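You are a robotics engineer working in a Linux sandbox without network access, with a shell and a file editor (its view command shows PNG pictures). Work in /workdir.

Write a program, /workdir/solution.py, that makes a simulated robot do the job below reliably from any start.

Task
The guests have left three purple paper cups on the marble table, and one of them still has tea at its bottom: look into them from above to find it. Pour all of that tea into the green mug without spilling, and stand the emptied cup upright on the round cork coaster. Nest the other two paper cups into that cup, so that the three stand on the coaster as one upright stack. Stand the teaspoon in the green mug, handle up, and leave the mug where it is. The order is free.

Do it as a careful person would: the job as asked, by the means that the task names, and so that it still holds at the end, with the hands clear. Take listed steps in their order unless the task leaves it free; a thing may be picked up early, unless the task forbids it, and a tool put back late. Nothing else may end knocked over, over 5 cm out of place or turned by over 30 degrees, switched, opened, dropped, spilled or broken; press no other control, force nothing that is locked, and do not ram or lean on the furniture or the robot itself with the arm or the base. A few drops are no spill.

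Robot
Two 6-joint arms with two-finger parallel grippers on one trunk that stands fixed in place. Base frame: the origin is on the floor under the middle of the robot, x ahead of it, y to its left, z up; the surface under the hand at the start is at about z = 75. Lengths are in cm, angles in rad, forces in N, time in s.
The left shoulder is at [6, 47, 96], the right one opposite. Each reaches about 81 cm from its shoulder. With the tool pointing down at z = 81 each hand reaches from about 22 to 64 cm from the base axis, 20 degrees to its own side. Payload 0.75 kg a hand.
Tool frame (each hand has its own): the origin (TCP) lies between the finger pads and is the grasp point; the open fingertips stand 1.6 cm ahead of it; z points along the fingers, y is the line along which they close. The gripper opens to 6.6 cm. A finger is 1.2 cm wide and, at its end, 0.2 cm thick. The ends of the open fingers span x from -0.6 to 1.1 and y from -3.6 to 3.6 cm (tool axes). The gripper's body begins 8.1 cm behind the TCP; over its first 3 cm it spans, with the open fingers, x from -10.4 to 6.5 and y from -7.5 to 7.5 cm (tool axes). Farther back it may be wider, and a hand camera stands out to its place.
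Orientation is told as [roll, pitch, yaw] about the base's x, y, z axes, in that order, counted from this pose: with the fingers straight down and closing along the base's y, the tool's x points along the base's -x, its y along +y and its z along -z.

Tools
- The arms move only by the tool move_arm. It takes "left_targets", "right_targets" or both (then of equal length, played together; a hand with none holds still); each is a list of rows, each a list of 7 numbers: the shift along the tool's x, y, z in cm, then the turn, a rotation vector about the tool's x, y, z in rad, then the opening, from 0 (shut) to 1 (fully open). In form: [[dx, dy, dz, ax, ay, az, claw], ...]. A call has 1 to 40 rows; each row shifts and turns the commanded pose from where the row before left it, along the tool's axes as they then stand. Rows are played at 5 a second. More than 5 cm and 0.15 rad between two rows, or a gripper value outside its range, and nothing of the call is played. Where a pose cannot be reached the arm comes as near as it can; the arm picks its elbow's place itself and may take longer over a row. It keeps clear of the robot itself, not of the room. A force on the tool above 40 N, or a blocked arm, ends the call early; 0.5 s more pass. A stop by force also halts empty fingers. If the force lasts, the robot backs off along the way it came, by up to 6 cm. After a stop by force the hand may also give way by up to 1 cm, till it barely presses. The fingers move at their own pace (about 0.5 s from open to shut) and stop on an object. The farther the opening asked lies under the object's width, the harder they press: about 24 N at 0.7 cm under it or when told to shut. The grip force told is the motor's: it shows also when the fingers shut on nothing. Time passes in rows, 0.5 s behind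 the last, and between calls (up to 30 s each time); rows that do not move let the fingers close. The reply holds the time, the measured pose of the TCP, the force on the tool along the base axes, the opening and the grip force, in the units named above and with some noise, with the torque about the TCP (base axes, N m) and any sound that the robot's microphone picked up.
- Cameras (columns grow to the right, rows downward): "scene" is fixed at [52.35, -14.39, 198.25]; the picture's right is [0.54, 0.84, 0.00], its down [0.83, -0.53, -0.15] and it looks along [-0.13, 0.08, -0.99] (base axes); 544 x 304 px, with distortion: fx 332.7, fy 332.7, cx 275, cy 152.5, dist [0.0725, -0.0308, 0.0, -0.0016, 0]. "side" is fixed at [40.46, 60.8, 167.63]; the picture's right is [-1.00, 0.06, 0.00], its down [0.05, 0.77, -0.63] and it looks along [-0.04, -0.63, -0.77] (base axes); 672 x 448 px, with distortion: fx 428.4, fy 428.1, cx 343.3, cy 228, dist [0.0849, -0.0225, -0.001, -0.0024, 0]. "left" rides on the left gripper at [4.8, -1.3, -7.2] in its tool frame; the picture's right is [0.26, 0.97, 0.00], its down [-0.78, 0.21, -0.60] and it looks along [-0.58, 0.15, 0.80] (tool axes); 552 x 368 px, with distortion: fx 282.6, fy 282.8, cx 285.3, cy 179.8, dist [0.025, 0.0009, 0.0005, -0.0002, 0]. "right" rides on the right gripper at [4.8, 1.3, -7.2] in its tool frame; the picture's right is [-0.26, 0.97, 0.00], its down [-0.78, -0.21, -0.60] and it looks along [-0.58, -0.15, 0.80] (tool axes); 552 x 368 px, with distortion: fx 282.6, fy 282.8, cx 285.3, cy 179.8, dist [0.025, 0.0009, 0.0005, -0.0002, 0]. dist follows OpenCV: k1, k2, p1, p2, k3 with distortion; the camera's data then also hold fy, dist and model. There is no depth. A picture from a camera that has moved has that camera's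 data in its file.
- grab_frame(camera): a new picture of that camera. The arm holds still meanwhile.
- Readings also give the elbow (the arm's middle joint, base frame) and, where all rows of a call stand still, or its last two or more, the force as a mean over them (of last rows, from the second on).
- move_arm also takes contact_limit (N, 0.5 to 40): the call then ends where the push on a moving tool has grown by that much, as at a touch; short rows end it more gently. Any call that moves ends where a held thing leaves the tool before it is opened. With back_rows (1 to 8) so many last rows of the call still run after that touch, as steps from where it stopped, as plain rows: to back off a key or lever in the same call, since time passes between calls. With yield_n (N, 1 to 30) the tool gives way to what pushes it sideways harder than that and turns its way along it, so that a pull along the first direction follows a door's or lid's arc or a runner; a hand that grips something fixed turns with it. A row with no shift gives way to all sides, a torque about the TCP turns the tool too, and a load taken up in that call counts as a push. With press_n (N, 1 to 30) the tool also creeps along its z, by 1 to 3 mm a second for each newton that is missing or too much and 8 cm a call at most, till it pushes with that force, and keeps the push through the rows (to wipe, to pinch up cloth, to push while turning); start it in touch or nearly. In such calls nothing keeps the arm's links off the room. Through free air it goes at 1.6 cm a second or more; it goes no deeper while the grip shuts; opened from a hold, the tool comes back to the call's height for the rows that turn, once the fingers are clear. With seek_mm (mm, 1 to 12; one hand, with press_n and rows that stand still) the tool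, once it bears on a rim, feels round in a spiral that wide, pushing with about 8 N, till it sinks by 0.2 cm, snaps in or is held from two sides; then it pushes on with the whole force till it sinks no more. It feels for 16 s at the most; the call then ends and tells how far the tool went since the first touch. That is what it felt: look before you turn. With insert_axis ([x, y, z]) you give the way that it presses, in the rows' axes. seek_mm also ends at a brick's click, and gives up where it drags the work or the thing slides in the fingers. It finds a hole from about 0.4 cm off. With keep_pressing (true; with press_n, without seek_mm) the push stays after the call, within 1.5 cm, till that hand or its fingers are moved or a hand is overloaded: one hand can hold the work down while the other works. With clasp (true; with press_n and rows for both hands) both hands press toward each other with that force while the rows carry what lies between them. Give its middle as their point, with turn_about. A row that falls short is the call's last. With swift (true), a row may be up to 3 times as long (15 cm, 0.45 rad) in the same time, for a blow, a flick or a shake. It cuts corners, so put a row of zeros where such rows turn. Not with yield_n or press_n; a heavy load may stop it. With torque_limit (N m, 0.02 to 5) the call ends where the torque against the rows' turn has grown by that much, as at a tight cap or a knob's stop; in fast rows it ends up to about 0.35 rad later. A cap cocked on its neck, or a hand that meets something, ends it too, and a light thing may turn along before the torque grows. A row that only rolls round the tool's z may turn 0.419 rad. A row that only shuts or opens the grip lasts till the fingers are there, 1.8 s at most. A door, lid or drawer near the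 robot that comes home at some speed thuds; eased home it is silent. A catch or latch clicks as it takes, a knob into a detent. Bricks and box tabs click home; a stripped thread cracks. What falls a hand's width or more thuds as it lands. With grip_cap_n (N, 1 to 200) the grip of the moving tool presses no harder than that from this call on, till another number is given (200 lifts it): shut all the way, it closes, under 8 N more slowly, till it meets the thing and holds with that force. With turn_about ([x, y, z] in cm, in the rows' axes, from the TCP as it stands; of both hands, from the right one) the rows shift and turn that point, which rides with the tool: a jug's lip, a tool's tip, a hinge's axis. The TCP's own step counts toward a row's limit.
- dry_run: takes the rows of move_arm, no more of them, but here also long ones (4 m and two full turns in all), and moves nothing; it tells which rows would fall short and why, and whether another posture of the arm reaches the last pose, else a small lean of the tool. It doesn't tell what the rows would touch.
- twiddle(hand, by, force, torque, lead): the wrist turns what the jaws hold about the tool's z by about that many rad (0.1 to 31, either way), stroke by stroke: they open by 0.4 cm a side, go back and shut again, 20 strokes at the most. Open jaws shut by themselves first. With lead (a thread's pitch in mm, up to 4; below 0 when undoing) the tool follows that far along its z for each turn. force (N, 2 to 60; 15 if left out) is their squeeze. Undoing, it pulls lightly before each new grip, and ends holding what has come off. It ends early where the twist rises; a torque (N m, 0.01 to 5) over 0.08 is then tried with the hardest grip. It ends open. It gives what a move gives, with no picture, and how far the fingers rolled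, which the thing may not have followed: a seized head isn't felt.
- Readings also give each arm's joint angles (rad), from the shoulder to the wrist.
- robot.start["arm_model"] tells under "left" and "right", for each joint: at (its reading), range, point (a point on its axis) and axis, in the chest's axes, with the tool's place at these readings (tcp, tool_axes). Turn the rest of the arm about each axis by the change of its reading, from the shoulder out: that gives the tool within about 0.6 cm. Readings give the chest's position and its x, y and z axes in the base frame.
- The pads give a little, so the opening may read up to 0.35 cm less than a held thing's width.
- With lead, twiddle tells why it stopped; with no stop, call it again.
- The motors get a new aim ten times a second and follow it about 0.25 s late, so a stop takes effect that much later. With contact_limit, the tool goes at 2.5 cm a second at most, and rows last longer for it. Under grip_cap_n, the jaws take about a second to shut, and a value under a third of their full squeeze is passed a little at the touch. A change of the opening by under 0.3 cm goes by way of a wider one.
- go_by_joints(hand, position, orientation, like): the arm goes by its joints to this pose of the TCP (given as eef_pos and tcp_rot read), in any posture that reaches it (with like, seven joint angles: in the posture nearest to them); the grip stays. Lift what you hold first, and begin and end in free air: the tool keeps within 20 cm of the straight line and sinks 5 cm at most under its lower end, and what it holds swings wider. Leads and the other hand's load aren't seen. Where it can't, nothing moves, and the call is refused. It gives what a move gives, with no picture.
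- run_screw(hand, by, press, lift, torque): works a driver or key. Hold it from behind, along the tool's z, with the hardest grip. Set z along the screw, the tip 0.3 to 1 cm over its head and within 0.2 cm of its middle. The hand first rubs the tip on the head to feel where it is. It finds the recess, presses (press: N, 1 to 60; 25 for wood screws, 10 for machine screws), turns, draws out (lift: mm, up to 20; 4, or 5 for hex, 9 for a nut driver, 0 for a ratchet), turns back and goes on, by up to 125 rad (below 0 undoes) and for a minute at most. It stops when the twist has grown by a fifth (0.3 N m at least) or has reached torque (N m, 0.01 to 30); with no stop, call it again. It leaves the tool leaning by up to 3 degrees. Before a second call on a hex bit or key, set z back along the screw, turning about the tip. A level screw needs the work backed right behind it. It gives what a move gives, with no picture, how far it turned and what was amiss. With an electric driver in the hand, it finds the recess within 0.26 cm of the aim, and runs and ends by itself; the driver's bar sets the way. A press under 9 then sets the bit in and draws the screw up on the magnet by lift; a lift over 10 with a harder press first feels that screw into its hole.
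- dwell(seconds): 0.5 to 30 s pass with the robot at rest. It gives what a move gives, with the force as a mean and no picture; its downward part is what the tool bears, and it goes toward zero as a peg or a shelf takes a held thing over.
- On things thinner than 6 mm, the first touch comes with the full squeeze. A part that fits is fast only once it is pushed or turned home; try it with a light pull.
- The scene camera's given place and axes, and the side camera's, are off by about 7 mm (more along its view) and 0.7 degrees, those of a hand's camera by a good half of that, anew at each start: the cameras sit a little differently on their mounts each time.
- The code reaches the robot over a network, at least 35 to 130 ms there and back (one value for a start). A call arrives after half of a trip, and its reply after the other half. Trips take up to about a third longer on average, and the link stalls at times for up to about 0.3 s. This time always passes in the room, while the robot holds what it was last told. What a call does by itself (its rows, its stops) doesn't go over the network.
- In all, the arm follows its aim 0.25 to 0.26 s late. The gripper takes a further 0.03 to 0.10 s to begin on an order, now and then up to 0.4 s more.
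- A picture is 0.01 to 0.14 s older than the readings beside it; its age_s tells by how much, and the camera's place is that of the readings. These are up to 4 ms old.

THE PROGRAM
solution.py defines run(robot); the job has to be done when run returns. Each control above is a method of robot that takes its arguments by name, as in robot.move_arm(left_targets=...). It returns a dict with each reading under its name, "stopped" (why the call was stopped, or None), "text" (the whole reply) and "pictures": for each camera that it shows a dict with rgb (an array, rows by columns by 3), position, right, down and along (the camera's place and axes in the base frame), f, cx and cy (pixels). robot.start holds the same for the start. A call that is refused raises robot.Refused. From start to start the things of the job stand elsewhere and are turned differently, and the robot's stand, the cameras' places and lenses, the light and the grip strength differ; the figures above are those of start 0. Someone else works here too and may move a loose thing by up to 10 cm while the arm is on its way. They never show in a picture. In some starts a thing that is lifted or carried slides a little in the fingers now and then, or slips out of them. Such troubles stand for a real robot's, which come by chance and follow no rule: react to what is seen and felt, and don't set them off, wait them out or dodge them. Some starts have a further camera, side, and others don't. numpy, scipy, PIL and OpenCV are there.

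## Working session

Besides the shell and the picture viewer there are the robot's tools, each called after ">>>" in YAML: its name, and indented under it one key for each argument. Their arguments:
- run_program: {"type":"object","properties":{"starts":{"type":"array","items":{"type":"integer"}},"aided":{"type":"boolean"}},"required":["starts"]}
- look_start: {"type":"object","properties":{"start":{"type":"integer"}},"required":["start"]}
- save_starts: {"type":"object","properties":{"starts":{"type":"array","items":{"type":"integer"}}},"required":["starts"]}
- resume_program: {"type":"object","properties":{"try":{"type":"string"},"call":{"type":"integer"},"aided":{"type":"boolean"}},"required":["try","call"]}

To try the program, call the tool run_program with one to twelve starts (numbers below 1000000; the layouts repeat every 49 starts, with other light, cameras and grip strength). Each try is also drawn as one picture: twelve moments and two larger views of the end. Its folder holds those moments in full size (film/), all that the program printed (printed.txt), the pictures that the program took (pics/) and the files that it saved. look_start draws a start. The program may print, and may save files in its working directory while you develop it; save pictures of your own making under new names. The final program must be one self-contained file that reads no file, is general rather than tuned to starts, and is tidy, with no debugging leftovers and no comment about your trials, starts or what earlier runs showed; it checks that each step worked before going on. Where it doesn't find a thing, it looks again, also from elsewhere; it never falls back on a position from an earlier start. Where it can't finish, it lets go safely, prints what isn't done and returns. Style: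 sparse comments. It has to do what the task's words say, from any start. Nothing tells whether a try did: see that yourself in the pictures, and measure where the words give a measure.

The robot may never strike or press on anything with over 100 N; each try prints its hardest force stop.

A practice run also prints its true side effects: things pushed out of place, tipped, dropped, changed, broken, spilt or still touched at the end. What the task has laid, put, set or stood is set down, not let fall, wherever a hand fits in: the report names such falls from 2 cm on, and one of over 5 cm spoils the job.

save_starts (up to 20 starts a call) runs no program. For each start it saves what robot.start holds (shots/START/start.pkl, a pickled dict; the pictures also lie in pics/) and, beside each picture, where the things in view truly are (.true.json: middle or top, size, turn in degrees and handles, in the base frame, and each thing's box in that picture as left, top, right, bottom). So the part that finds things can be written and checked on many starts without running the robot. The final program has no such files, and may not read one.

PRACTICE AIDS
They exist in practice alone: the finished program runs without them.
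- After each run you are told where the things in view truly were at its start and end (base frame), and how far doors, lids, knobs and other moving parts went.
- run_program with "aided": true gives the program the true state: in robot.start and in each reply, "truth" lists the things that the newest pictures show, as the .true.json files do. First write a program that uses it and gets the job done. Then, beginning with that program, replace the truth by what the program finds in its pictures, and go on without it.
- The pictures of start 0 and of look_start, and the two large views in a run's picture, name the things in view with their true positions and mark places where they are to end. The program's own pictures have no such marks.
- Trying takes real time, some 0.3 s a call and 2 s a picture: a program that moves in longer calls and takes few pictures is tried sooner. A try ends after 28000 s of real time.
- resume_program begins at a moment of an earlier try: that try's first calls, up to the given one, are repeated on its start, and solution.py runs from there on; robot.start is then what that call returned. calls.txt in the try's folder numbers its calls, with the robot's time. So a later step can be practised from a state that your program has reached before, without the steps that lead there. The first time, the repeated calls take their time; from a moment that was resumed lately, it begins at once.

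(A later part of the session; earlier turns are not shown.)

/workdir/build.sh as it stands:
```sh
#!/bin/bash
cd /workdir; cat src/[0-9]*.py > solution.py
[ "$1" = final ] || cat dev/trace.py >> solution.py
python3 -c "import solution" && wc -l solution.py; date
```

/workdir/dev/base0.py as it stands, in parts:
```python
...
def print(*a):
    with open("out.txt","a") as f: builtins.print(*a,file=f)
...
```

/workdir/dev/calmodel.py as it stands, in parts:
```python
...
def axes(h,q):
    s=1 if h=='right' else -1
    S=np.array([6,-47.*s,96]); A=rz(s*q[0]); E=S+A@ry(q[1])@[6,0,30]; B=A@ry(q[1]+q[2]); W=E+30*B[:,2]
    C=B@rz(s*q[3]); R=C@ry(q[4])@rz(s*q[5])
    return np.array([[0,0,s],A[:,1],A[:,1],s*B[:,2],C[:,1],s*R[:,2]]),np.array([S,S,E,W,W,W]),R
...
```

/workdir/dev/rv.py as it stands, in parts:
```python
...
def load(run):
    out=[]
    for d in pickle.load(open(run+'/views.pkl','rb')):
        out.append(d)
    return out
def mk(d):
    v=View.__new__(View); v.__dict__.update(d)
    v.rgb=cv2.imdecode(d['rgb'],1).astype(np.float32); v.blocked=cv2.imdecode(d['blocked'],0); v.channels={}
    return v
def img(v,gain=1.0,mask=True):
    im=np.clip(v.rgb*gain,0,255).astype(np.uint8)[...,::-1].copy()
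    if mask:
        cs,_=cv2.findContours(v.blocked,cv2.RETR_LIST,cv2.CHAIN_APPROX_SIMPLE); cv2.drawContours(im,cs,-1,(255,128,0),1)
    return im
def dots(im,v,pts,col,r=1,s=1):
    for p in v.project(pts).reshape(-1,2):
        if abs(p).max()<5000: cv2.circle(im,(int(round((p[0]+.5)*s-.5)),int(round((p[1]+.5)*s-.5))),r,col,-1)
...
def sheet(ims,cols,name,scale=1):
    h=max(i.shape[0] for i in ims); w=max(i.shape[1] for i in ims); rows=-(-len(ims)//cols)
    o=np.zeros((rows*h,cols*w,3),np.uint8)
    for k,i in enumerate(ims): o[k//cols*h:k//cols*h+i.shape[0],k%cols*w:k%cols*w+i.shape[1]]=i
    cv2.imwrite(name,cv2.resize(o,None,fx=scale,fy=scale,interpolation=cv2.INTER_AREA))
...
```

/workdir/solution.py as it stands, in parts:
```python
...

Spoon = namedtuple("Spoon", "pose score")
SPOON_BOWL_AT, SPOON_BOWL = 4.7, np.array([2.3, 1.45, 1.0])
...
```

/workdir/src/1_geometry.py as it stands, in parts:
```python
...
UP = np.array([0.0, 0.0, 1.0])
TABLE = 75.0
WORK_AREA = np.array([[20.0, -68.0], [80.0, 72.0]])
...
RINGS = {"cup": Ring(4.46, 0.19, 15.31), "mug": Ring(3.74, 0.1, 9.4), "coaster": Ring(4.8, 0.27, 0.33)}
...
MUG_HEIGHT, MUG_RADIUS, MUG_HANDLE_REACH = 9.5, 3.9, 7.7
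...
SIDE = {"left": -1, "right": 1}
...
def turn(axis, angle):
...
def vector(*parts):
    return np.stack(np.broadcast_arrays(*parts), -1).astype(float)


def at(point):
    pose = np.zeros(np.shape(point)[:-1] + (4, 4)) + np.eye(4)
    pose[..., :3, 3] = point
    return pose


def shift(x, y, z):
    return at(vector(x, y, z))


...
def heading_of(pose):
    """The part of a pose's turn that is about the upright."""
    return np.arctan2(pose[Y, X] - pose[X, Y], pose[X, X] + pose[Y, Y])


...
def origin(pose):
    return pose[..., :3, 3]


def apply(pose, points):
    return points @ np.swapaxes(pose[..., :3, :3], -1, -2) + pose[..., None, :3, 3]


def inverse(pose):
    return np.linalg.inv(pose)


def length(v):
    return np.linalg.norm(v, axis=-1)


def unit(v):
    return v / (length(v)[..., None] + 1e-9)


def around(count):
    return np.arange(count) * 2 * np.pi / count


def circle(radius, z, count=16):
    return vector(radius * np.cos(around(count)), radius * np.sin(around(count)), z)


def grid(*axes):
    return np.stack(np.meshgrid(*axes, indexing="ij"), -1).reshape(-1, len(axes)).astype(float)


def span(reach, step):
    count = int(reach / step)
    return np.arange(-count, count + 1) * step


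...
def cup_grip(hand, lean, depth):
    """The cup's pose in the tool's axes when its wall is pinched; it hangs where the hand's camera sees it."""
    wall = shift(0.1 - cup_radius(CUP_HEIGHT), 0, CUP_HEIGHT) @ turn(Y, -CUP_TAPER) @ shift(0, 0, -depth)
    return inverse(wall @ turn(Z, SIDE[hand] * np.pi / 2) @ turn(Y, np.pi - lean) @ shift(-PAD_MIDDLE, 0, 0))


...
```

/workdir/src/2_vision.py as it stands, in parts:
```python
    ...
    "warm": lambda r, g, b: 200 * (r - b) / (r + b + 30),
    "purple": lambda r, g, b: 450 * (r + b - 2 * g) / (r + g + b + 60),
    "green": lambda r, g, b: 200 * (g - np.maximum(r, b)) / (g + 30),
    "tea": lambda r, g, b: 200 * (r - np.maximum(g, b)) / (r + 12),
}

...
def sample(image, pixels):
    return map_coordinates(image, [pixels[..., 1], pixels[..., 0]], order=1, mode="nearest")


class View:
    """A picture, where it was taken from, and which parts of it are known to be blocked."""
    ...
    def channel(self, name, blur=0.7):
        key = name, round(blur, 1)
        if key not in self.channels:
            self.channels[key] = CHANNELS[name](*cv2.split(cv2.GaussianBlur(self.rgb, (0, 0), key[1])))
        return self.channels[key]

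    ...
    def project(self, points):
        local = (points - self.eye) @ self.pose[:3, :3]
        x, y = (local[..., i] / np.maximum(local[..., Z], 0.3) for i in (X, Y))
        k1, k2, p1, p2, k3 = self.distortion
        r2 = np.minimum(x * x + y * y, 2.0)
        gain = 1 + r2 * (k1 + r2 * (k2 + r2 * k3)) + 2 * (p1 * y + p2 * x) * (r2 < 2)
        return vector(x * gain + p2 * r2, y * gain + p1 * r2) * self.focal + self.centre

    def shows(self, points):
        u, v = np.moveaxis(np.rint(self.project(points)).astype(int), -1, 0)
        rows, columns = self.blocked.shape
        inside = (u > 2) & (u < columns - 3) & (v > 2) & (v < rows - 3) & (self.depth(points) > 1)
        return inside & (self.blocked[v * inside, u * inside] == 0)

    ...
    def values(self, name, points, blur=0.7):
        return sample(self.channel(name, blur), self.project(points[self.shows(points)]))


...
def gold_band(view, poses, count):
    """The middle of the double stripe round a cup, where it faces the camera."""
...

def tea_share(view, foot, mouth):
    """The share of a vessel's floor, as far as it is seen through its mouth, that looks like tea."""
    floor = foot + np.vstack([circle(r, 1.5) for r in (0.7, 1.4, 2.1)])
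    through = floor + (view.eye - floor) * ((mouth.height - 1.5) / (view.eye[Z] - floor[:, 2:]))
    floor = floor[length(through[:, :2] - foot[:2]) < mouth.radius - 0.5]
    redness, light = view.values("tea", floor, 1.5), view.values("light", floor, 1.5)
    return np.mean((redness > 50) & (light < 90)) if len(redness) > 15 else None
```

```bash
cd /workdir && cat > dev/t_stack.py <<'E'
import sys,pickle,glob,re; import numpy as np
for run in sorted(sum([glob.glob('runs/%s*'%a) for a in sys.argv[1:]],[])):
    try: L=pickle.load(open(run+'/log.pkl','rb'))
    except Exception: continue
    rel=[int(l.split()[0])+1 for l in open(run+'/out.txt') if '> release' in l]
    o=[]; last={}
    for n,(name,kw,r) in enumerate(L):
        for t in r.get('truth',[]):
            if 'foot_top_z' not in t: continue
            k='base' if t['name']=='used paper cup' and abs(t['foot_top_z'][0]-75.6)<0.15 and t['tilt']<4 else t['name'] if t['name'] in('mug','coaster') else None
            if k:
                c=np.array(t['centre'][:2])
                if k in last and np.linalg.norm(c-last[k])>0.15: o.append('%s%d%s:%.1f'%(k[0],n,'R' if n in rel else '',np.linalg.norm(c-last[k])))
                if k not in last or np.linalg.norm(c-last[k])>0.15: last[k]=c
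    print(run[5:],rel,' '.join(o))
E
python3 dev/t_stack.py 007_start[01] 008; grep -B1 -A12 -n "> release" runs/008_start9/out.txt | sed -n '/18[0-9] /,$p' | cut -c1-170 | tail -30; sed -n '/^17[89]/,/^192/p' runs/008_start9/out.txt | cut -c1-170
```

```text
007_start0 [79, 104, 134, 162] b76:0.4 b103:18.0 b131:0.4 b133:0.2 b161:0.2
007_start1 [83, 112, 138, 167] b111:24.7 b137:0.2
008_start11 [79, 113, 139] b112:0.3
008_start13 [75, 99, 134, 158] b98:15.5 b131:0.2 b134R:0.3
008_start14 [79, 102, 133, 156] b101:23.1 b130:0.2 b156R:0.2
008_start2 [80, 115, 140] b80R:0.6 b110:0.5 b114:0.3 b115R:0.2 b140R:0.3 b141:0.3
008_start3 [82, 114, 142] b113:0.2 b141:0.5 b142R:0.2
008_start4 [79, 113, 139] b79R:0.2 b113R:0.9 b138:0.3
008_start7 [] 
008_start8 [83, 124, 150] b123:0.3 b150R:0.4
008_start9 [53, 102, 125, 160, 192] b99:1.9 b124:25.6 b160R:0.2 b187:0.6 b188:0.2 b191:0.6 b192R:0.8
--
115-159   284   settle left [0.04 0.11 -0.04] -> [0.04 0.11 -0.04] 0 q [0.7 0.2 1.7 -0.1 1.2 0.2] F [2 -2 6]
116:159   284   > release
117-160   287    ** MOVED used paper cup [66.4 23.6 82.7] -> [41.2 27.1 84.9] tilt 0
118-162   289   sight left cup True [41.6 27.3 77.2] err [0.36 0.12] sur 0.3 seen 0.68 sup 0.97 ([77.2, 92.7], 0)
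119-162   289  > nest_one
120-162   289   > pick cup 
121-162   289    plan ('left', 'lean -0.40')
122-165   295    settle left [-0.08 -0.29 -0.41] -> [-0.01 0.05 0.27] 2 q [0.4 0.8 0.8 0.2 1.2 -0.7] F [23 -8 0]
123-166   295    sight left cup True [66.8 23.6 75.0] err [0.39 -0.05] sur 0.5 seen 0.67 sup 1.00 
124-169   300    settle left [0.10 0.05 1.46] -> [0.03 0.10 -0.07] 2 q [0.4 0.8 0.9 0.2 1.1 -0.8] F [-24 8 -2]
125-170   300    sight left cup None [66.8 23.6 75.0] err [0.39 -0.05]  
126-171   300    sight scene cup None [66.8 23.6 75.0] err [0.39 -0.05]  
127-172   300    sight side cup True [66.8 23.6 75.0] err [0.39 -0.05] sur 0.2 seen 0.61 sup 0.98 
128-175   307    settle left [0.09 0.01 -0.97] -> [-0.07 0.13 -0.49] 1 q [0.4 0.8 0.9 0.2 1.1 -0.8] F [25 -9 -0]
--
142-191   327   settle left [-0.15 -0.04 0.14] -> [-0.15 -0.04 0.14] 0 q [0.6 -0.0 2.0 0.1 0.8 -0.6] F [1 1 6]
143:191   327   > release
144-192   329    ** MOVED used paper cup [40.8 27.1 83.4] -> [41.5 27.4 83.3] tilt 0
145-194   332   sight left cup False [41.6 27.2 78.6] err [0.06 -0.20]  ([78.9, 94.5], 0)
146-195   332   sight scene cup True [42.0 27.3 78.8] err [0.47 -0.09] sur 1.4 seen 0.57 sup 0.84 ([78.9, 94.5], 0)
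147-195   332  > stand_spoon
148-199   337   spoons ['scene', 'side'] [('[41.0 -33.5]', -86, 0.21), ('[61.4 -31.5]', 84, 0.18), ('[35.9 76.5]', -85, 0.15)] (array([ 40.8, -33.5,  75.7]), -85.0)
149-203   346   spoons ['right', 'right'] [('[41.0 -33.8]', -84, 0.17), ('[53.2 -17.9]', 38, 0.13), ('[32.3 -34.9]', 99, 0.1)] (array([ 40.8, -33.5,  75.7]), -85.0)
150-207   353   settle right [-0.08 0.20 0.06] -> [0.03 -0.08 -0.12] 1 q [0.5 0.5 1.9 -0.1 0.8 2.1] F [1 -1 4]
151-209   355   settle right [0.02 0.03 -0.06] -> [0.02 0.03 -0.06] 0 q [0.5 0.5 1.9 -0.1 0.8 2.1] F [0 0 5]
152-212   364   ** MOVED teaspoon [ 40.7 -33.5  75.7] -> [ 40.5 -33.7  79.2] tilt 1
153-215   370   sight right mug None [46.5 -14.7 75.0] err [0.27 -0.02]  
154-216   370   sight scene mug False [46.5 -14.7 75.0] err [0.27 -0.02]  
155-217   370   sight side mug True [46.5 -14.7 75.0] err [0.27 -0.02] sur 0.5 seen 0.91 sup 1.00 
179   313    in hand: pinch [-4.23 -0.23 14.43] turned [-0.5 -0.4 1.4] tilt 1.9 true 1 err [0.46 0.02 0.12] open 0.19 28.0
180   313    sight left cup None [41.5 27.2 77.2] err [0.34 0.04]  ([77.2, 92.7], 0)
181   313    sight scene cup True [41.6 27.2 77.1] err [0.36 -0.00] sur 2.1 seen 0.70 sup 1.00 ([77.2, 92.7], 0)
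183   316   settle left [-0.16 0.39 0.71] -> [0.01 -0.03 -0.18] 1 q [0.6 -0.2 1.7 0.1 1.2 -0.5] F [-10 6 -7]
184   316   in hand: pinch [-4.25 -0.23 14.51] turned [0.3 0.1 -1.3] tilt 0.3 true 1 err [0.51 0.04 0.12] open 0.19 27.7
185   319   settle left [0.03 -0.14 -0.14] -> [0.03 -0.14 -0.14] 0 q [0.6 -0.1 1.9 0.1 1.0 -0.5] F [0 -1 7]
186   319   in hand: pinch [-4.08 -0.23 14.09] turned [-2.0 -1.7 3.7] tilt 2.5 true 1 err [0.51 0.06 0.59] open 0.19 28.2
189   324   settle left [0.10 -0.26 -0.07] -> [-0.14 0.05 -0.10] 2 q [0.5 -0.0 2.0 0.2 0.8 -0.7] F [11 -5 0]
190   324   in hand: pinch [-4.18 -0.24 14.30] turned [-2.3 0.8 -2.4] tilt 2.4 true 2 err [0.46 0.08 0.32] open 0.16 27.8
191   327   settle left [-0.15 -0.04 0.14] -> [-0.15 -0.04 0.14] 0 q [0.6 -0.0 2.0 0.1 0.8 -0.6] F [1 1 6]
191   327   > release
192   329    ** MOVED used paper cup [40.8 27.1 83.4] -> [41.5 27.4 83.3] tilt 0
```

```bash
cd /workdir && cat > src/3_spoon.py <<'E'
# ---------------------------------------------------------------- seeing the spoon

Spoon = namedtuple("Spoon", "pose score")
Outline = namedtuple("Outline", "points normals heights")
SPOON_BOWL_AT, SPOON_END = 4.75, 7.0


def bowl_outline():
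    """One side of the lying spoon's bowl, as complex numbers; x runs from the handle to the bowl."""
    rim = np.exp(1j * np.linspace(0.3, 2.6, 12))
    normals = rim.real / 2.25 + 1j * rim.imag / 1.42
    return Outline(SPOON_BOWL_AT + 2.25 * rim.real + 1.42j * rim.imag, normals / np.abs(normals), np.full(12, 1.05))


def handle_outline(along):
    return Outline(along + 1j * np.interp(along, [-6, 2], [0.4, 0.18]), 1j, np.interp(along, [-5, 2], [0.25, 1.2]))


BOWL, HANDLE, PAST_HANDLE = bowl_outline(), handle_outline(np.linspace(-6.8, 1.8, 12)), handle_outline(np.linspace(-9, -7.6, 4))
SPOON_POINTS = np.vstack([vector(part.points.real, side * part.points.imag, part.heights)[::3]
                          for part in (BOWL, HANDLE) for side in (1, -1)])


def disc(size):
    return cv2.getStructuringElement(cv2.MORPH_ELLIPSE, (size, size))


def lattice(reach_x, reach_y, step):
    return (span(reach_x, step)[:, None] + 1j * span(reach_y, step)).reshape(-1, 1)


def prominence(low, high, low_beside, high_beside):
    """How far a range of levels stands out from the range beside it, from 0 to 1."""
    contrast = np.maximum(low_beside - low, 0) + np.maximum(high - high_beside, 0)
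    return contrast / (contrast + high_beside - low_beside + 0.08)


def mean_of_seen(values, least):
    return np.nansum(values, -1) / np.maximum(np.isfinite(values).sum(-1), least)


def spoon_distance(pose, other):
    return length(apply(pose, SPOON_POINTS) - apply(other, SPOON_POINTS)).max()


class SpoonFinder:
    """Looks on the table for a dark, glinting bowl and a handle that stand out from calm marble on both sides."""

    CELL, HEIGHT = 0.1, TABLE + 1.0

    def __init__(self, view, near=None, reach=np.inf):
        low, high = WORK_AREA if near is None else (near[:2] - reach, near[:2] + reach)
        self.low, self.eye = complex(*low), view.eye
        ys, xs = (np.arange(low[i], high[i], self.CELL) for i in (Y, X))
        cells = vector(xs[None], ys[:, None], self.HEIGHT)
        self.places = xs[None] + 1j * ys[:, None]
        self.shown = np.pad((view.shows(cells) & (unit(view.eye - cells)[..., Z] > 0.25))[1:-1, 1:-1], 1)
        light = np.log(sample(view.channel("light", 0.5), view.project(cells)) + 15)
        self.darkest = cv2.erode(light, disc(5))
        self.glints = cv2.dilate(cv2.morphologyEx(light, cv2.MORPH_TOPHAT, disc(15)), disc(9))
        self.layers = np.where(self.shown, [self.darkest, cv2.dilate(light, disc(5)), self.glints], np.nan)

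    def levels(self, part, outwards, places, headings):
        """The darkest level, the lightest and the glint near an outline, each shaped (pose, side, point)."""
        eye = complex(*self.eye[:2])
        parallax = (self.eye[Z] - self.HEIGHT) / (self.eye[Z] - TABLE - part.heights)
        points = part.points + outwards * part.normals
        points = places[:, None, None] + headings[:, None, None] * np.array([points, points.conj()])
        spots = (eye + (points - eye) * parallax - self.low) / self.CELL
        rows, columns = (np.clip(np.rint(index).astype(int), 0, count - 1)
                         for index, count in zip((spots.imag, spots.real), self.shown.shape))
        return self.layers[:, rows, columns]

    def prominence(self, part, *poses):
        (low, high, _), (low_beside, high_beside, _) = (self.levels(part, outwards, *poses) for outwards in (-0.25, 0.65))
        return prominence(low, high, low_beside.min(1, keepdims=True), high_beside.max(1, keepdims=True))

    def handle_scores(self, *poses):
        handle, past = (self.prominence(part, *poses).max(1) for part in (HANDLE, PAST_HANDLE))
        stretches = mean_of_seen(handle.reshape(-1, 3, 4), 2)
        return np.sqrt(stretches).mean(1) ** 2 * (1 - 0.6 * mean_of_seen(past, 2))

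    def spoon_scores(self, *poses):
        (core, _, glint), (beside, _, _) = (self.levels(BOWL, outwards, *poses) for outwards in (-0.8, 0.65))
        dark, glint = (np.nan_to_num(np.clip(level / 0.25, 0, 1)).mean((1, 2)) for level in (beside - core, glint))
        outline = mean_of_seen(self.prominence(BOWL, *poses).min(1), 12)
        return np.sqrt(outline * dark * glint * self.handle_scores(*poses))

    @staticmethod
    def best(scores_of, pose, offsets, turns):
        """The best spoon among a pose's offsets and turns, which are complex numbers in its own axes."""
        heading = complex(*pose[:2, X])
        places, headings = np.broadcast_arrays(complex(*pose[:2, 3]) + heading * offsets, heading * turns)
        scores = scores_of(places.ravel(), headings.ravel())
        place, heading = places.flat[np.argmax(scores)], headings.flat[np.argmax(scores)]
        return Spoon(shift(place.real, place.imag, TABLE) @ turn(Z, np.angle(heading)), scores.max())

    def likely_bowls(self, count):
        dark = cv2.morphologyEx(self.darkest, cv2.MORPH_BLACKHAT, np.ones((45, 45), np.uint8))
        blob = np.prod([cv2.GaussianBlur(self.shown * np.minimum(level, 0.5), (0, 0), 8) for level in (dark, self.glints)], 0)
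        peaks = blob == cv2.dilate(blob, disc(9))
        return self.places[peaks][np.argsort(-blob[peaks])[:count]]

    def spoons(self):
        """Likely spoons, best first."""
        found, turns = [], np.exp(1j * around(120))
        for bowl in self.likely_bowls(30):
            pose = shift(bowl.real, bowl.imag, TABLE)
            pose = self.best(self.spoon_scores, pose, lattice(0.8, 0.8, 0.4) - turns * SPOON_BOWL_AT, turns).pose
            found.append(self.best(self.spoon_scores, pose, lattice(0.5, 0.5, 0.1), np.exp(1j * span(0.06, 0.015))))
        return sorted(found, key=lambda spoon: -spoon.score)

    def handle_near(self, pose):
        return self.best(self.handle_scores, pose, lattice(3.0, 1.0, 0.15), np.exp(1j * span(0.12, 0.02)))


def leaning_handle_score(view, mug_foot):
    """How plainly a handle rises from inside the mug and over its rim."""
    heading, skew, slant = grid(around(120), span(0.6, 0.2), [0.22, 0.33, 0.44]).T
    poses = at(mug_foot) @ turn(Z, heading) @ shift(3.4, 0, MUG_HEIGHT) @ turn(Z, skew) @ turn(Y, slant)
    points = apply(poses, grid([0], [-0.3, -0.1, 0.1, 0.3, -1.0, -0.8, 0.8, 1.0], np.linspace(-5, 3.5, 18)))
    light = np.log(sample(view.channel("light"), view.project(points)) + 15)
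    handle, beside = np.where(view.shows(points), light, np.nan).reshape(-1, 2, 4, 18).swapaxes(0, 1)
    shares = prominence(handle.min(1), handle.max(1), beside.min(1), beside.max(1))
    return (np.sqrt(mean_of_seen(shares.reshape(-1, 3, 6), 3)).mean(1) ** 2).max()

E
cat > dev/t_sp3.py <<'E'
import sys,time; sys.path+=['dev','.']
from rv import *
import glob
exec(open('src/3_spoon.py').read())
def mkv(d):
    v=View.__new__(View); v.__dict__.update(d); v.rgb=v.rgb.astype(np.float32); v.channels={}; return v
np.set_printoptions(precision=2,suppress=True)
last=None; ims=[]
for n,k,d,t,tol in pickle.load(open('/tmp/sp.pkl','rb')):
    if k=='hand':
        last=SpoonFinder(mkv(d),np.array(t['centre']),15).spoons()[0]
        if last.score>0.3: print(n,'hand %.2f'%last.score,origin(inverse(at(np.array(t['centre']))@turn(Z,np.radians(t['yaw'])))@last.pose)[:2],'%.0f'%(np.degrees(heading_of(last.pose))-t['yaw']))
    if k=='close':
        v=mkv(d); F=SpoonFinder(v,origin(last.pose),15); s=F.handle_near(last.pose); e=inverse(last.pose)@s.pose
        print('   ',n,'%.2f'%s.score,apply(e,np.array([[-3.5,0,0]]))[0,:2]+[3.5,0],'%.2f'%heading_of(e),['%.2f'%F.handle_near(last.pose@m).score for m in (shift(0,2.5,0),shift(0,-2.5,0),turn(Z,.5),shift(-8,0,0),shift(8,0,0))])
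for run in sorted(glob.glob('runs/00[78]*')):
    try: L=load(run)
    except Exception: continue
    for d in L:
        if d['why'][-2:]==['inspect','look_at'] and d['n']>50:
            v=mk(d); k,f,b=min([t for t in d['things'] if t[0]!='coaster'],key=lambda t:length(v.project(t[1]+RINGS[t[0]].height*UP)-v.centre+[0,70]))
            if k=='mug': print(run,d['n'],'%.2f'%leaning_handle_score(v,f))
E
python3 dev/t_sp3.py
```

```text
07_0 170 hand 0.58 [-0.1  -1.71] 1
07_0 172 hand 0.58 [ 0.04 -1.28] 2
    07_0 174 0.56 [ 0.3  -0.38] -0.02 ['0.20', '0.13', '0.36', '0.09', '0.37']
    07_0 178 0.53 [-0.14 -0.21] 0.06 ['0.13', '0.10', '0.29', '0.22', '0.35']
    07_0 181 0.43 [-2.68  0.05] -0.10 ['0.04', '0.06', '0.21', '0.38', '0.18']
07_1 175 hand 0.68 [-0.31  0.12] -1
07_1 177 hand 0.53 [-0.35  0.14] 2
    07_1 179 0.60 [2.11 0.13] -0.08 ['0.12', '0.15', '0.28', '0.20', '0.49']
    07_1 181 0.61 [ 1.68 -0.03] -0.12 ['0.23', '0.13', '0.50', '0.17', '0.30']
    07_1 183 0.57 [ 1.23 -0.03] -0.12 ['0.19', '0.13', '0.44', '0.11', '0.20']
08_11 151 hand 0.50 [-0.16 -0.62] -3
08_11 153 hand 0.48 [-0.1  -0.72] -1
    08_3 156 0.66 [ 1.35 -0.16] -0.04 ['0.11', '0.11', '0.28', '0.08', '0.48']
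    08_3 159 0.66 [0.45 0.01] 0.04 ['0.14', '0.15', '0.31', '0.26', '0.42']
08_4 150 hand 0.56 [-0.28 -0.43] -2
08_4 152 hand 0.61 [ 0.17 -0.26] 0
08_8 158 hand 0.41 [-0.68 -0.47] -3
08_8 160 hand 0.49 [-0.61 -0.45] 2
08_9 201 hand 0.53 [-0.04 -0.04] -2
08_9 203 hand 0.62 [0.3  0.45] 1
    08_9 205 0.80 [-0.6  -0.14] 0.04 ['0.09', '0.10', '0.24', '0.25', '0.39']
    08_9 208 0.75 [-1.8  0. ] 0.00 ['0.15', '0.10', '0.31', '0.33', '0.43']
    08_9 210 0.66 [-1.8  0. ] 0.00 ['0.13', '0.08', '0.32', '0.31', '0.44']
runs/007_start0 199 0.71
runs/007_start1 203 0.61
runs/008_start11 87 0.37
runs/008_start13 107 0.41
runs/008_start14 110 0.23
runs/008_start2 88 0.40
runs/008_start3 90 0.33
runs/008_start4 87 0.39
runs/008_start8 91 0.31
runs/008_start8 95 0.37
runs/008_start9 133 0.38
runs/008_start9 231 0.49
```

```bash
cd /workdir && cat > dev/t_lean.py <<'E'
import sys,time; sys.path+=['dev','.']
from rv import *
import glob
exec(open('src/3_spoon.py').read())
np.set_printoptions(precision=2,suppress=True)
def test(view, mug_foot):
    heading, skew, slant = grid(around(120), span(0.6, 0.2), [0.22, 0.33, 0.44]).T
    poses = at(mug_foot) @ turn(Z, heading) @ shift(3.4, 0, MUG_HEIGHT) @ turn(Z, skew) @ turn(Y, slant)
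    points = apply(poses, grid([0], [-0.8, 0, 0.8], np.linspace(-5, 3.5, 18)))
    left, middle, right = np.log(np.where(view.shows(points), sample(view.channel("light",1.5), view.project(points)), np.nan) + 15).swapaxes(0, 1)
    shares = prominence(middle, middle, np.minimum(left,right), np.maximum(left,right))
    parts=mean_of_seen(shares.reshape(-1, 3, 6), 3)
    s=(np.sqrt(parts).mean(1) ** 2); i=np.argmax(s)
    ridge=np.clip(np.sqrt(np.maximum((middle-left)*(middle-right),0))/0.4,0,1); p2=mean_of_seen(ridge.reshape(-1,3,6),3); s2=p2.prod(1)**(1/3); j=np.argmax(s2)
    return s[i],parts[i],s2[j],p2[j],points[j]
ims=[]
for run in sorted(sum([glob.glob('runs/%s*'%a) for a in sys.argv[1:]],[])):
    try: L=load(run)
    except Exception: continue
    for d in L:
        if d['why'][-2:]==['inspect','look_at'] and d['n']>50:
            v=mk(d); k,f,b=min([t for t in d['things'] if t[0]!='coaster'],key=lambda t:length(v.project(t[1]+RINGS[t[0]].height*UP)-v.centre+[0,70]))
            if k=='mug':
                r=test(v,f); print(run,d['n'],'%.2f'%r[0],r[1],'%.2f'%r[2],r[3]); im=img(v,1.3); dots(im,v,r[4],(0,255,0),0); ims.append(im[:220,170:420])
sheet(ims,6,'v/a.png')
E
python3 dev/t_lean.py 007 008
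```

```text
Traceback (most recent call last):
  File "/workdir/dev/t_lean.py", line 24, in <module>
    r=test(v,f); print(run,d['n'],'%.2f'%r[0],r[1],'%.2f'%r[2],r[3]); im=img(v,1.3); dots(im,v,r[4],(0,255,0),0); ims.append(im[:220,170:420])
  File "/workdir/dev/t_lean.py", line 10, in test
    left, middle, right = np.log(np.where(view.shows(points), sample(view.channel("light",1.5), view.project(points)), np.nan) + 15).swapaxes(0, 1)
    ^^^^^^^^^^^^^^^^^^^
ValueError: too many values to unpack (expected 3)
```

View /workdir/v/a.png

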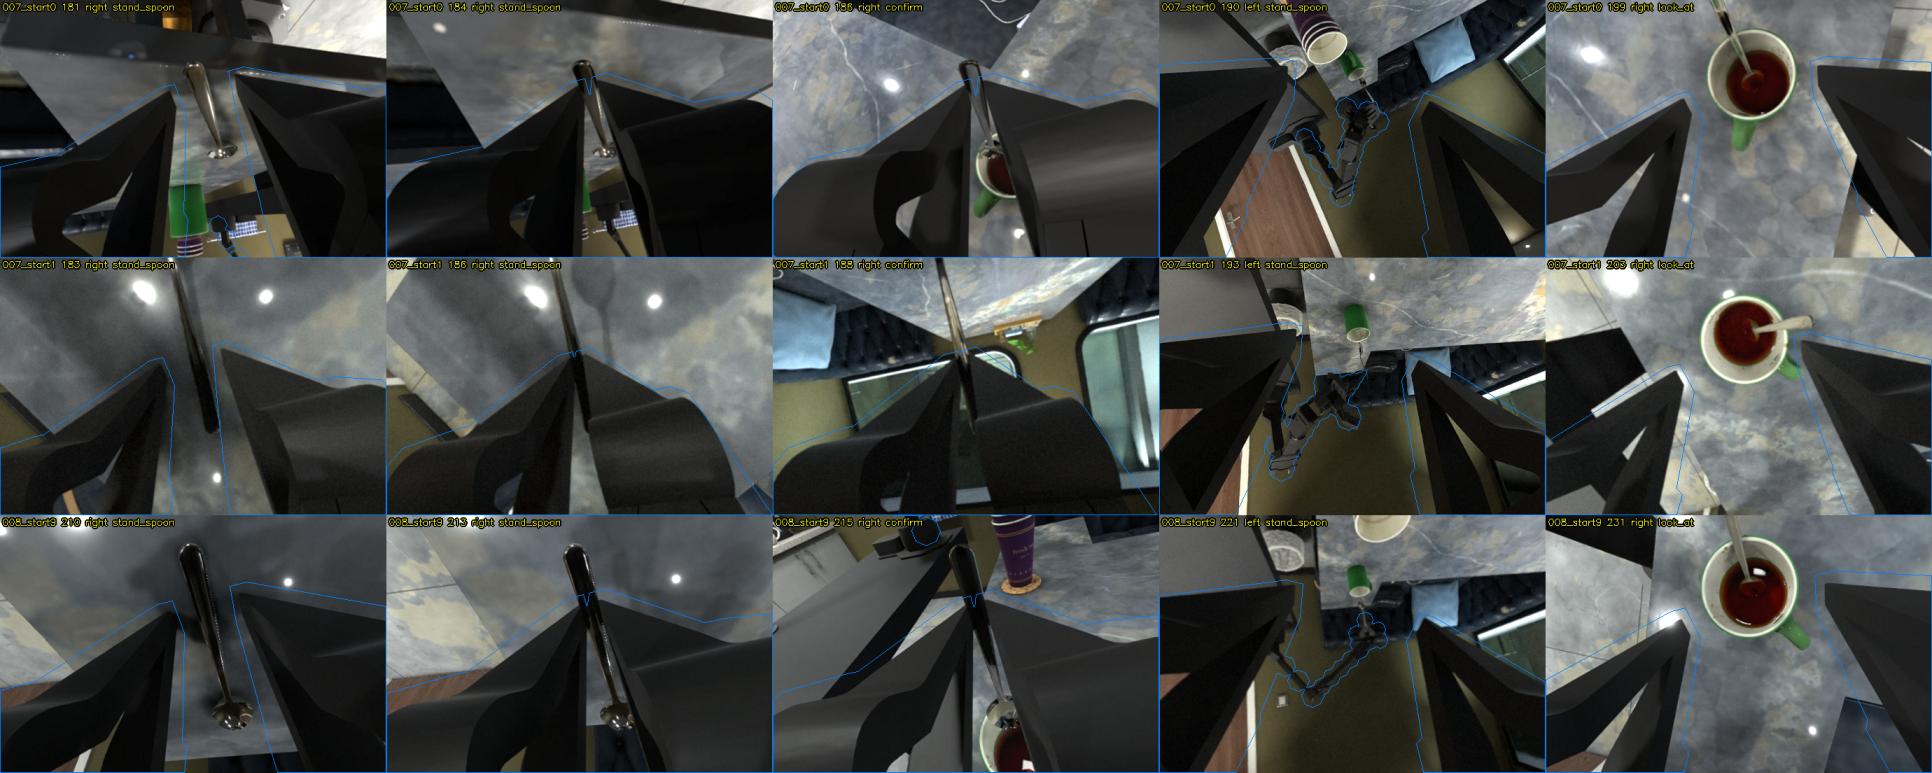

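```bash
cd /workdir && sed -i 's/+ 15).swapaxes(0, 1)/+ 15).reshape(-1,3,18).swapaxes(0, 1)/' dev/t_lean.py && python3 dev/t_lean.py 007 008; cat > dev/t_purple.py <<'E'
import sys,time; sys.path+=['dev','.']
from rv import *
import glob
P=[];N=[]
for run in sorted(glob.glob('runs/008*')):
    try: L=load(run)
    except Exception: continue
    for d in L:
        if d['camera'] not in SIDE: continue
        held=d['why'][-1]=='see_cup'; T,o,load_=d['arms'][d['camera']]
        if not held and (load_ is not None or 'pick' in d['why']): continue
        v=mk(d); g=d['grip'] if held else cup_grip(d['camera'],0.2,1)
        pts=gold_band(v,(T@g)[None],16).points[0]+(T@g)[:3,Z]*1.0
        x=v.values('purple',pts,2.0)
        (P if held else N).append((np.median(x) if len(x) else -99,len(x),run,d['n']))
print([(round(float(a)),b) for a,b,*_ in sorted(P)[:12]],np.median([p[0] for p in P]),min(p[1] for p in P)); print([(round(float(a)),b) for a,b,*_ in sorted(N)[-12:]],len(N))
E
python3 dev/t_purple.py
```

```text
runs/007_start0 199 0.68 [0.79 0.46 0.81] 0.77 [0.96 0.53 0.91]
runs/007_start1 203 0.63 [0.78 0.45 0.67] 0.85 [1.   0.63 0.96]
runs/008_start11 87 0.48 [0.21 0.66 0.66] 0.46 [0.3  0.5  0.66]
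runs/008_start13 107 0.48 [0.23 0.47 0.83] 0.49 [0.48 0.44 0.56]
runs/008_start14 110 0.30 [0.04 0.64 0.44] 0.52 [0.92 0.26 0.59]
runs/008_start2 88 0.42 [0.54 0.23 0.53] 0.45 [0.76 0.41 0.29]
runs/008_start3 90 0.42 [0.34 0.32 0.65] 0.43 [0.25 0.5  0.67]
runs/008_start4 87 0.39 [0.63 0.44 0.17] 0.56 [0.87 0.67 0.3 ]
runs/008_start8 91 0.34 [0.38 0.32 0.33] 0.29 [0.58 0.23 0.18]
runs/008_start8 95 0.42 [0.22 0.6  0.49] 0.48 [0.37 0.44 0.67]
runs/008_start9 133 0.36 [0.76 0.12 0.34] 0.48 [0.4  0.65 0.43]
runs/008_start9 231 0.47 [0.84 0.46 0.2 ] 0.53 [0.78 0.43 0.45]
[(-10, 13), (-7, 12), (3, 13), (4, 13), (6, 13), (8, 13), (9, 13), (9, 13), (9, 13), (9, 13), (11, 13), (13, 13)] 56.828415 11
[(5, 16), (5, 16), (5, 16), (5, 16), (6, 16), (6, 16), (7, 16), (7, 16), (7, 16), (8, 16), (8, 16), (8, 16)] 191
```

View /workdir/v/a.png

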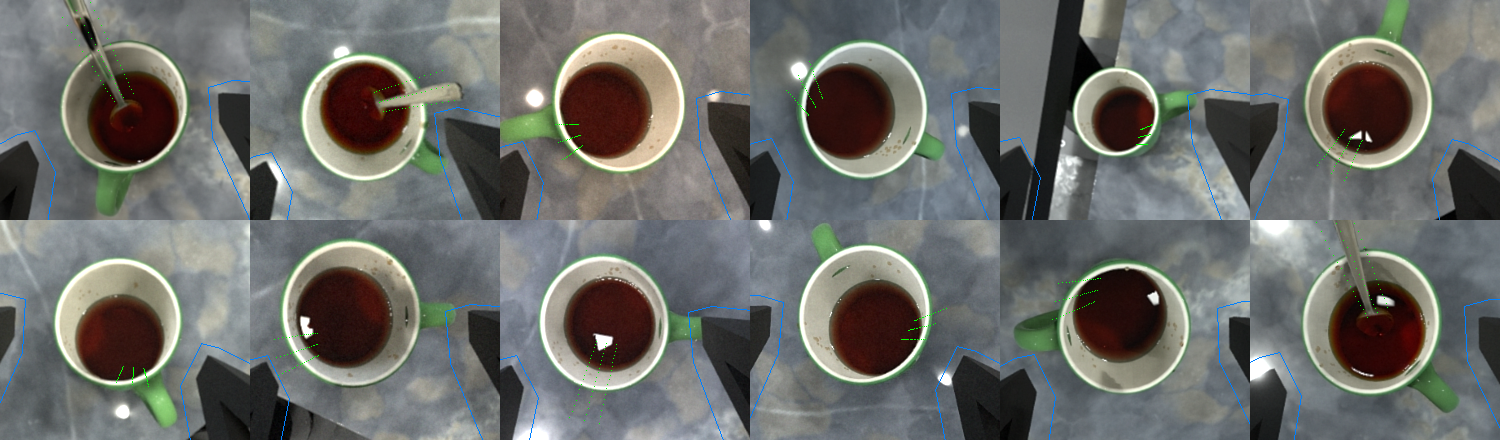

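```bash
cd /workdir && python3 - <<'E'
import re
p='src/2_vision.py'; s=open(p).read()
s=s.replace('''    "purple": lambda r, g, b: 450 * (r + b - 2 * g) / (r + g + b + 60),
''','').replace('''    "tea": lambda r, g, b: 200 * (r - np.maximum(g, b)) / (r + 12),
''','''    "tea": lambda r, g, b: (r + 1) * (b + 1) / (g + 1) ** 2,
    "red": lambda r, g, b: (r + 1) / (g + 1),
    "glare": lambda r, g, b: cv2.dilate(g, np.ones((9, 9), np.uint8)),
''')
s=s[:s.index('def tea_share')]+'''def seen_through_mouth(view, kind, foot, radius, height):
    """Points of a level disc in a vessel, as far as the wall does not hide them."""
    mouth = RINGS[kind]
    points = foot + grid(span(radius, 0.15), span(radius, 0.15), [height])
    through = points + (view.eye - points) * ((mouth.height - height) / (view.eye[Z] - points[:, 2:]))
    return points[(length((points - foot)[:, :2]) < radius) & (length((through - foot)[:, :2]) < mouth.radius - 0.7)]


def shows_tea(view, kind, foot):
    """Whether a vessel's floor has the tint of tea against its wall; None if too little of it is seen."""
    floor = view.values("tea", seen_through_mouth(view, kind, foot, 2.1, 1.5), 2.0)
    wall = view.values("tea", foot + circle(RINGS[kind].radius - 0.5, RINGS[kind].height), 2.0)
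    return bool(np.median(floor) > 1.25 * np.median(wall)) if len(floor) > 200 and len(wall) else None


def shows_handle_in_tea(view, mug_foot):
    """Whether something grey, other than a lamp's reflection, cuts into the tea in the mug."""
    tea = seen_through_mouth(view, "mug", mug_foot, 2.7, 3.5)
    grey = (view.values("red", tea) < 1.3) & (view.values("light", tea) > 25) & (view.values("glare", tea) < 170)
    return grey.sum() > 12


'''
open(p,'w').write(s)
p='src/3_spoon.py'; s=open(p).read()
s=s[:s.index('def leaning_handle_score')].rstrip()+'\n\n'
s=s.replace('lattice(3.0, 1.0, 0.15), np.exp(1j * span(0.12, 0.02))','lattice(0.0, 1.0, 0.1), np.exp(1j * span(0.08, 0.02))')
s=s.replace('''def prominence(low, high, low_beside, high_beside):
    """How far a range of levels stands out from the range beside it, from 0 to 1."""
    contrast = np.maximum(low_beside - low, 0) + np.maximum(high - high_beside, 0)
    return contrast / (contrast + high_beside - low_beside + 0.08)


''','').replace('''    def prominence(self, part, *poses):
''','''    def prominence(self, part, *poses):
        """How far the levels inside an outline stand out from the range beside it, from 0 to 1."""
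''').replace('''        return prominence(low, high, low_beside.min(1, keepdims=True), high_beside.max(1, keepdims=True))
''','''        low_beside, high_beside = low_beside.min(1, keepdims=True), high_beside.max(1, keepdims=True)
        contrast = np.maximum(low_beside - low, 0) + np.maximum(high - high_beside, 0)
        return contrast / (contrast + high_beside - low_beside + 0.08)
''')
open(p,'w').write(s)
E
cat > dev/t_lean.py <<'E'
import sys,time; sys.path+=['dev','.']
from rv import *
import glob
np.set_printoptions(precision=2,suppress=True)
for run in sorted(sum([glob.glob('runs/%s*'%a) for a in sys.argv[1:]],[])):
    try: L=load(run)
    except Exception: continue
    o=[]
    for d in L:
        if d['why'][-1]=='look_at' and ('inspect' in d['why'] or 'view_into' in d['why']):
            v=view=mk(d); kind,foot,b=min([t for t in d['things'] if t[0]!='coaster'],key=lambda t:length(v.project(t[1]+RINGS[t[0]].height*UP)-v.centre+[0,70]))
            floor = view.values("tea", seen_through_mouth(view, kind, foot, 2.1, 1.5), 2.0)
            wall = view.values("tea", foot + circle(RINGS[kind].radius - 0.5, RINGS[kind].height), 2.0)
            o.append('%s%.2f'%(kind[0],np.median(floor)/np.median(wall))+('(%d)'%len(floor) if len(floor)<450 else ''))
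            if kind=='mug':
                tea = seen_through_mouth(view, "mug", foot, 2.7, 3.5)
                grey = (view.values("red", tea) < 1.3) & (view.values("light", tea) > 25) & (view.values("glare", tea) < 170)
                o[-1]+='/%d'%grey.sum()
    print(run[5:],*o)
E
./build.sh final; python3 dev/t_lean.py 007 008
```

```text
1456 solution.py
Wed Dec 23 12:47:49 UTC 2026
007_start0 c2.30 c0.97 c0.98 c1.01 m4.82/41
007_start1 c0.99 c0.90 c2.21 c0.94 m5.04/69
007_start2 c1.01 c2.17 c0.98
007_start3 c1.00 c1.61 c0.89
007_start4 c1.88 c0.97 c0.93
007_start5 c0.98 c2.26 c0.87
008_start11 c1.00 c2.11 c0.92 c0.89 m2.36/0
008_start13 c2.22 c0.99 c0.90 c0.99 m2.59/0
008_start14 c0.98 c1.00 c2.33 c0.93 m2.22/0
008_start2 c1.00 c2.14 c0.97 c1.00 m2.33/0
008_start3 c0.99 c1.63 c0.89 c0.97 m2.19/0
008_start4 c1.88 c0.99 c0.92 c0.90 m2.16/0
008_start7 c0.99 c0.99 c1.54
008_start8 c2.05 c0.97 c0.91 c0.98 m2.42/0 m2.54/0
008_start9 c1.00 c2.43 c0.89 c0.99 m2.59/0 m5.69/46
```

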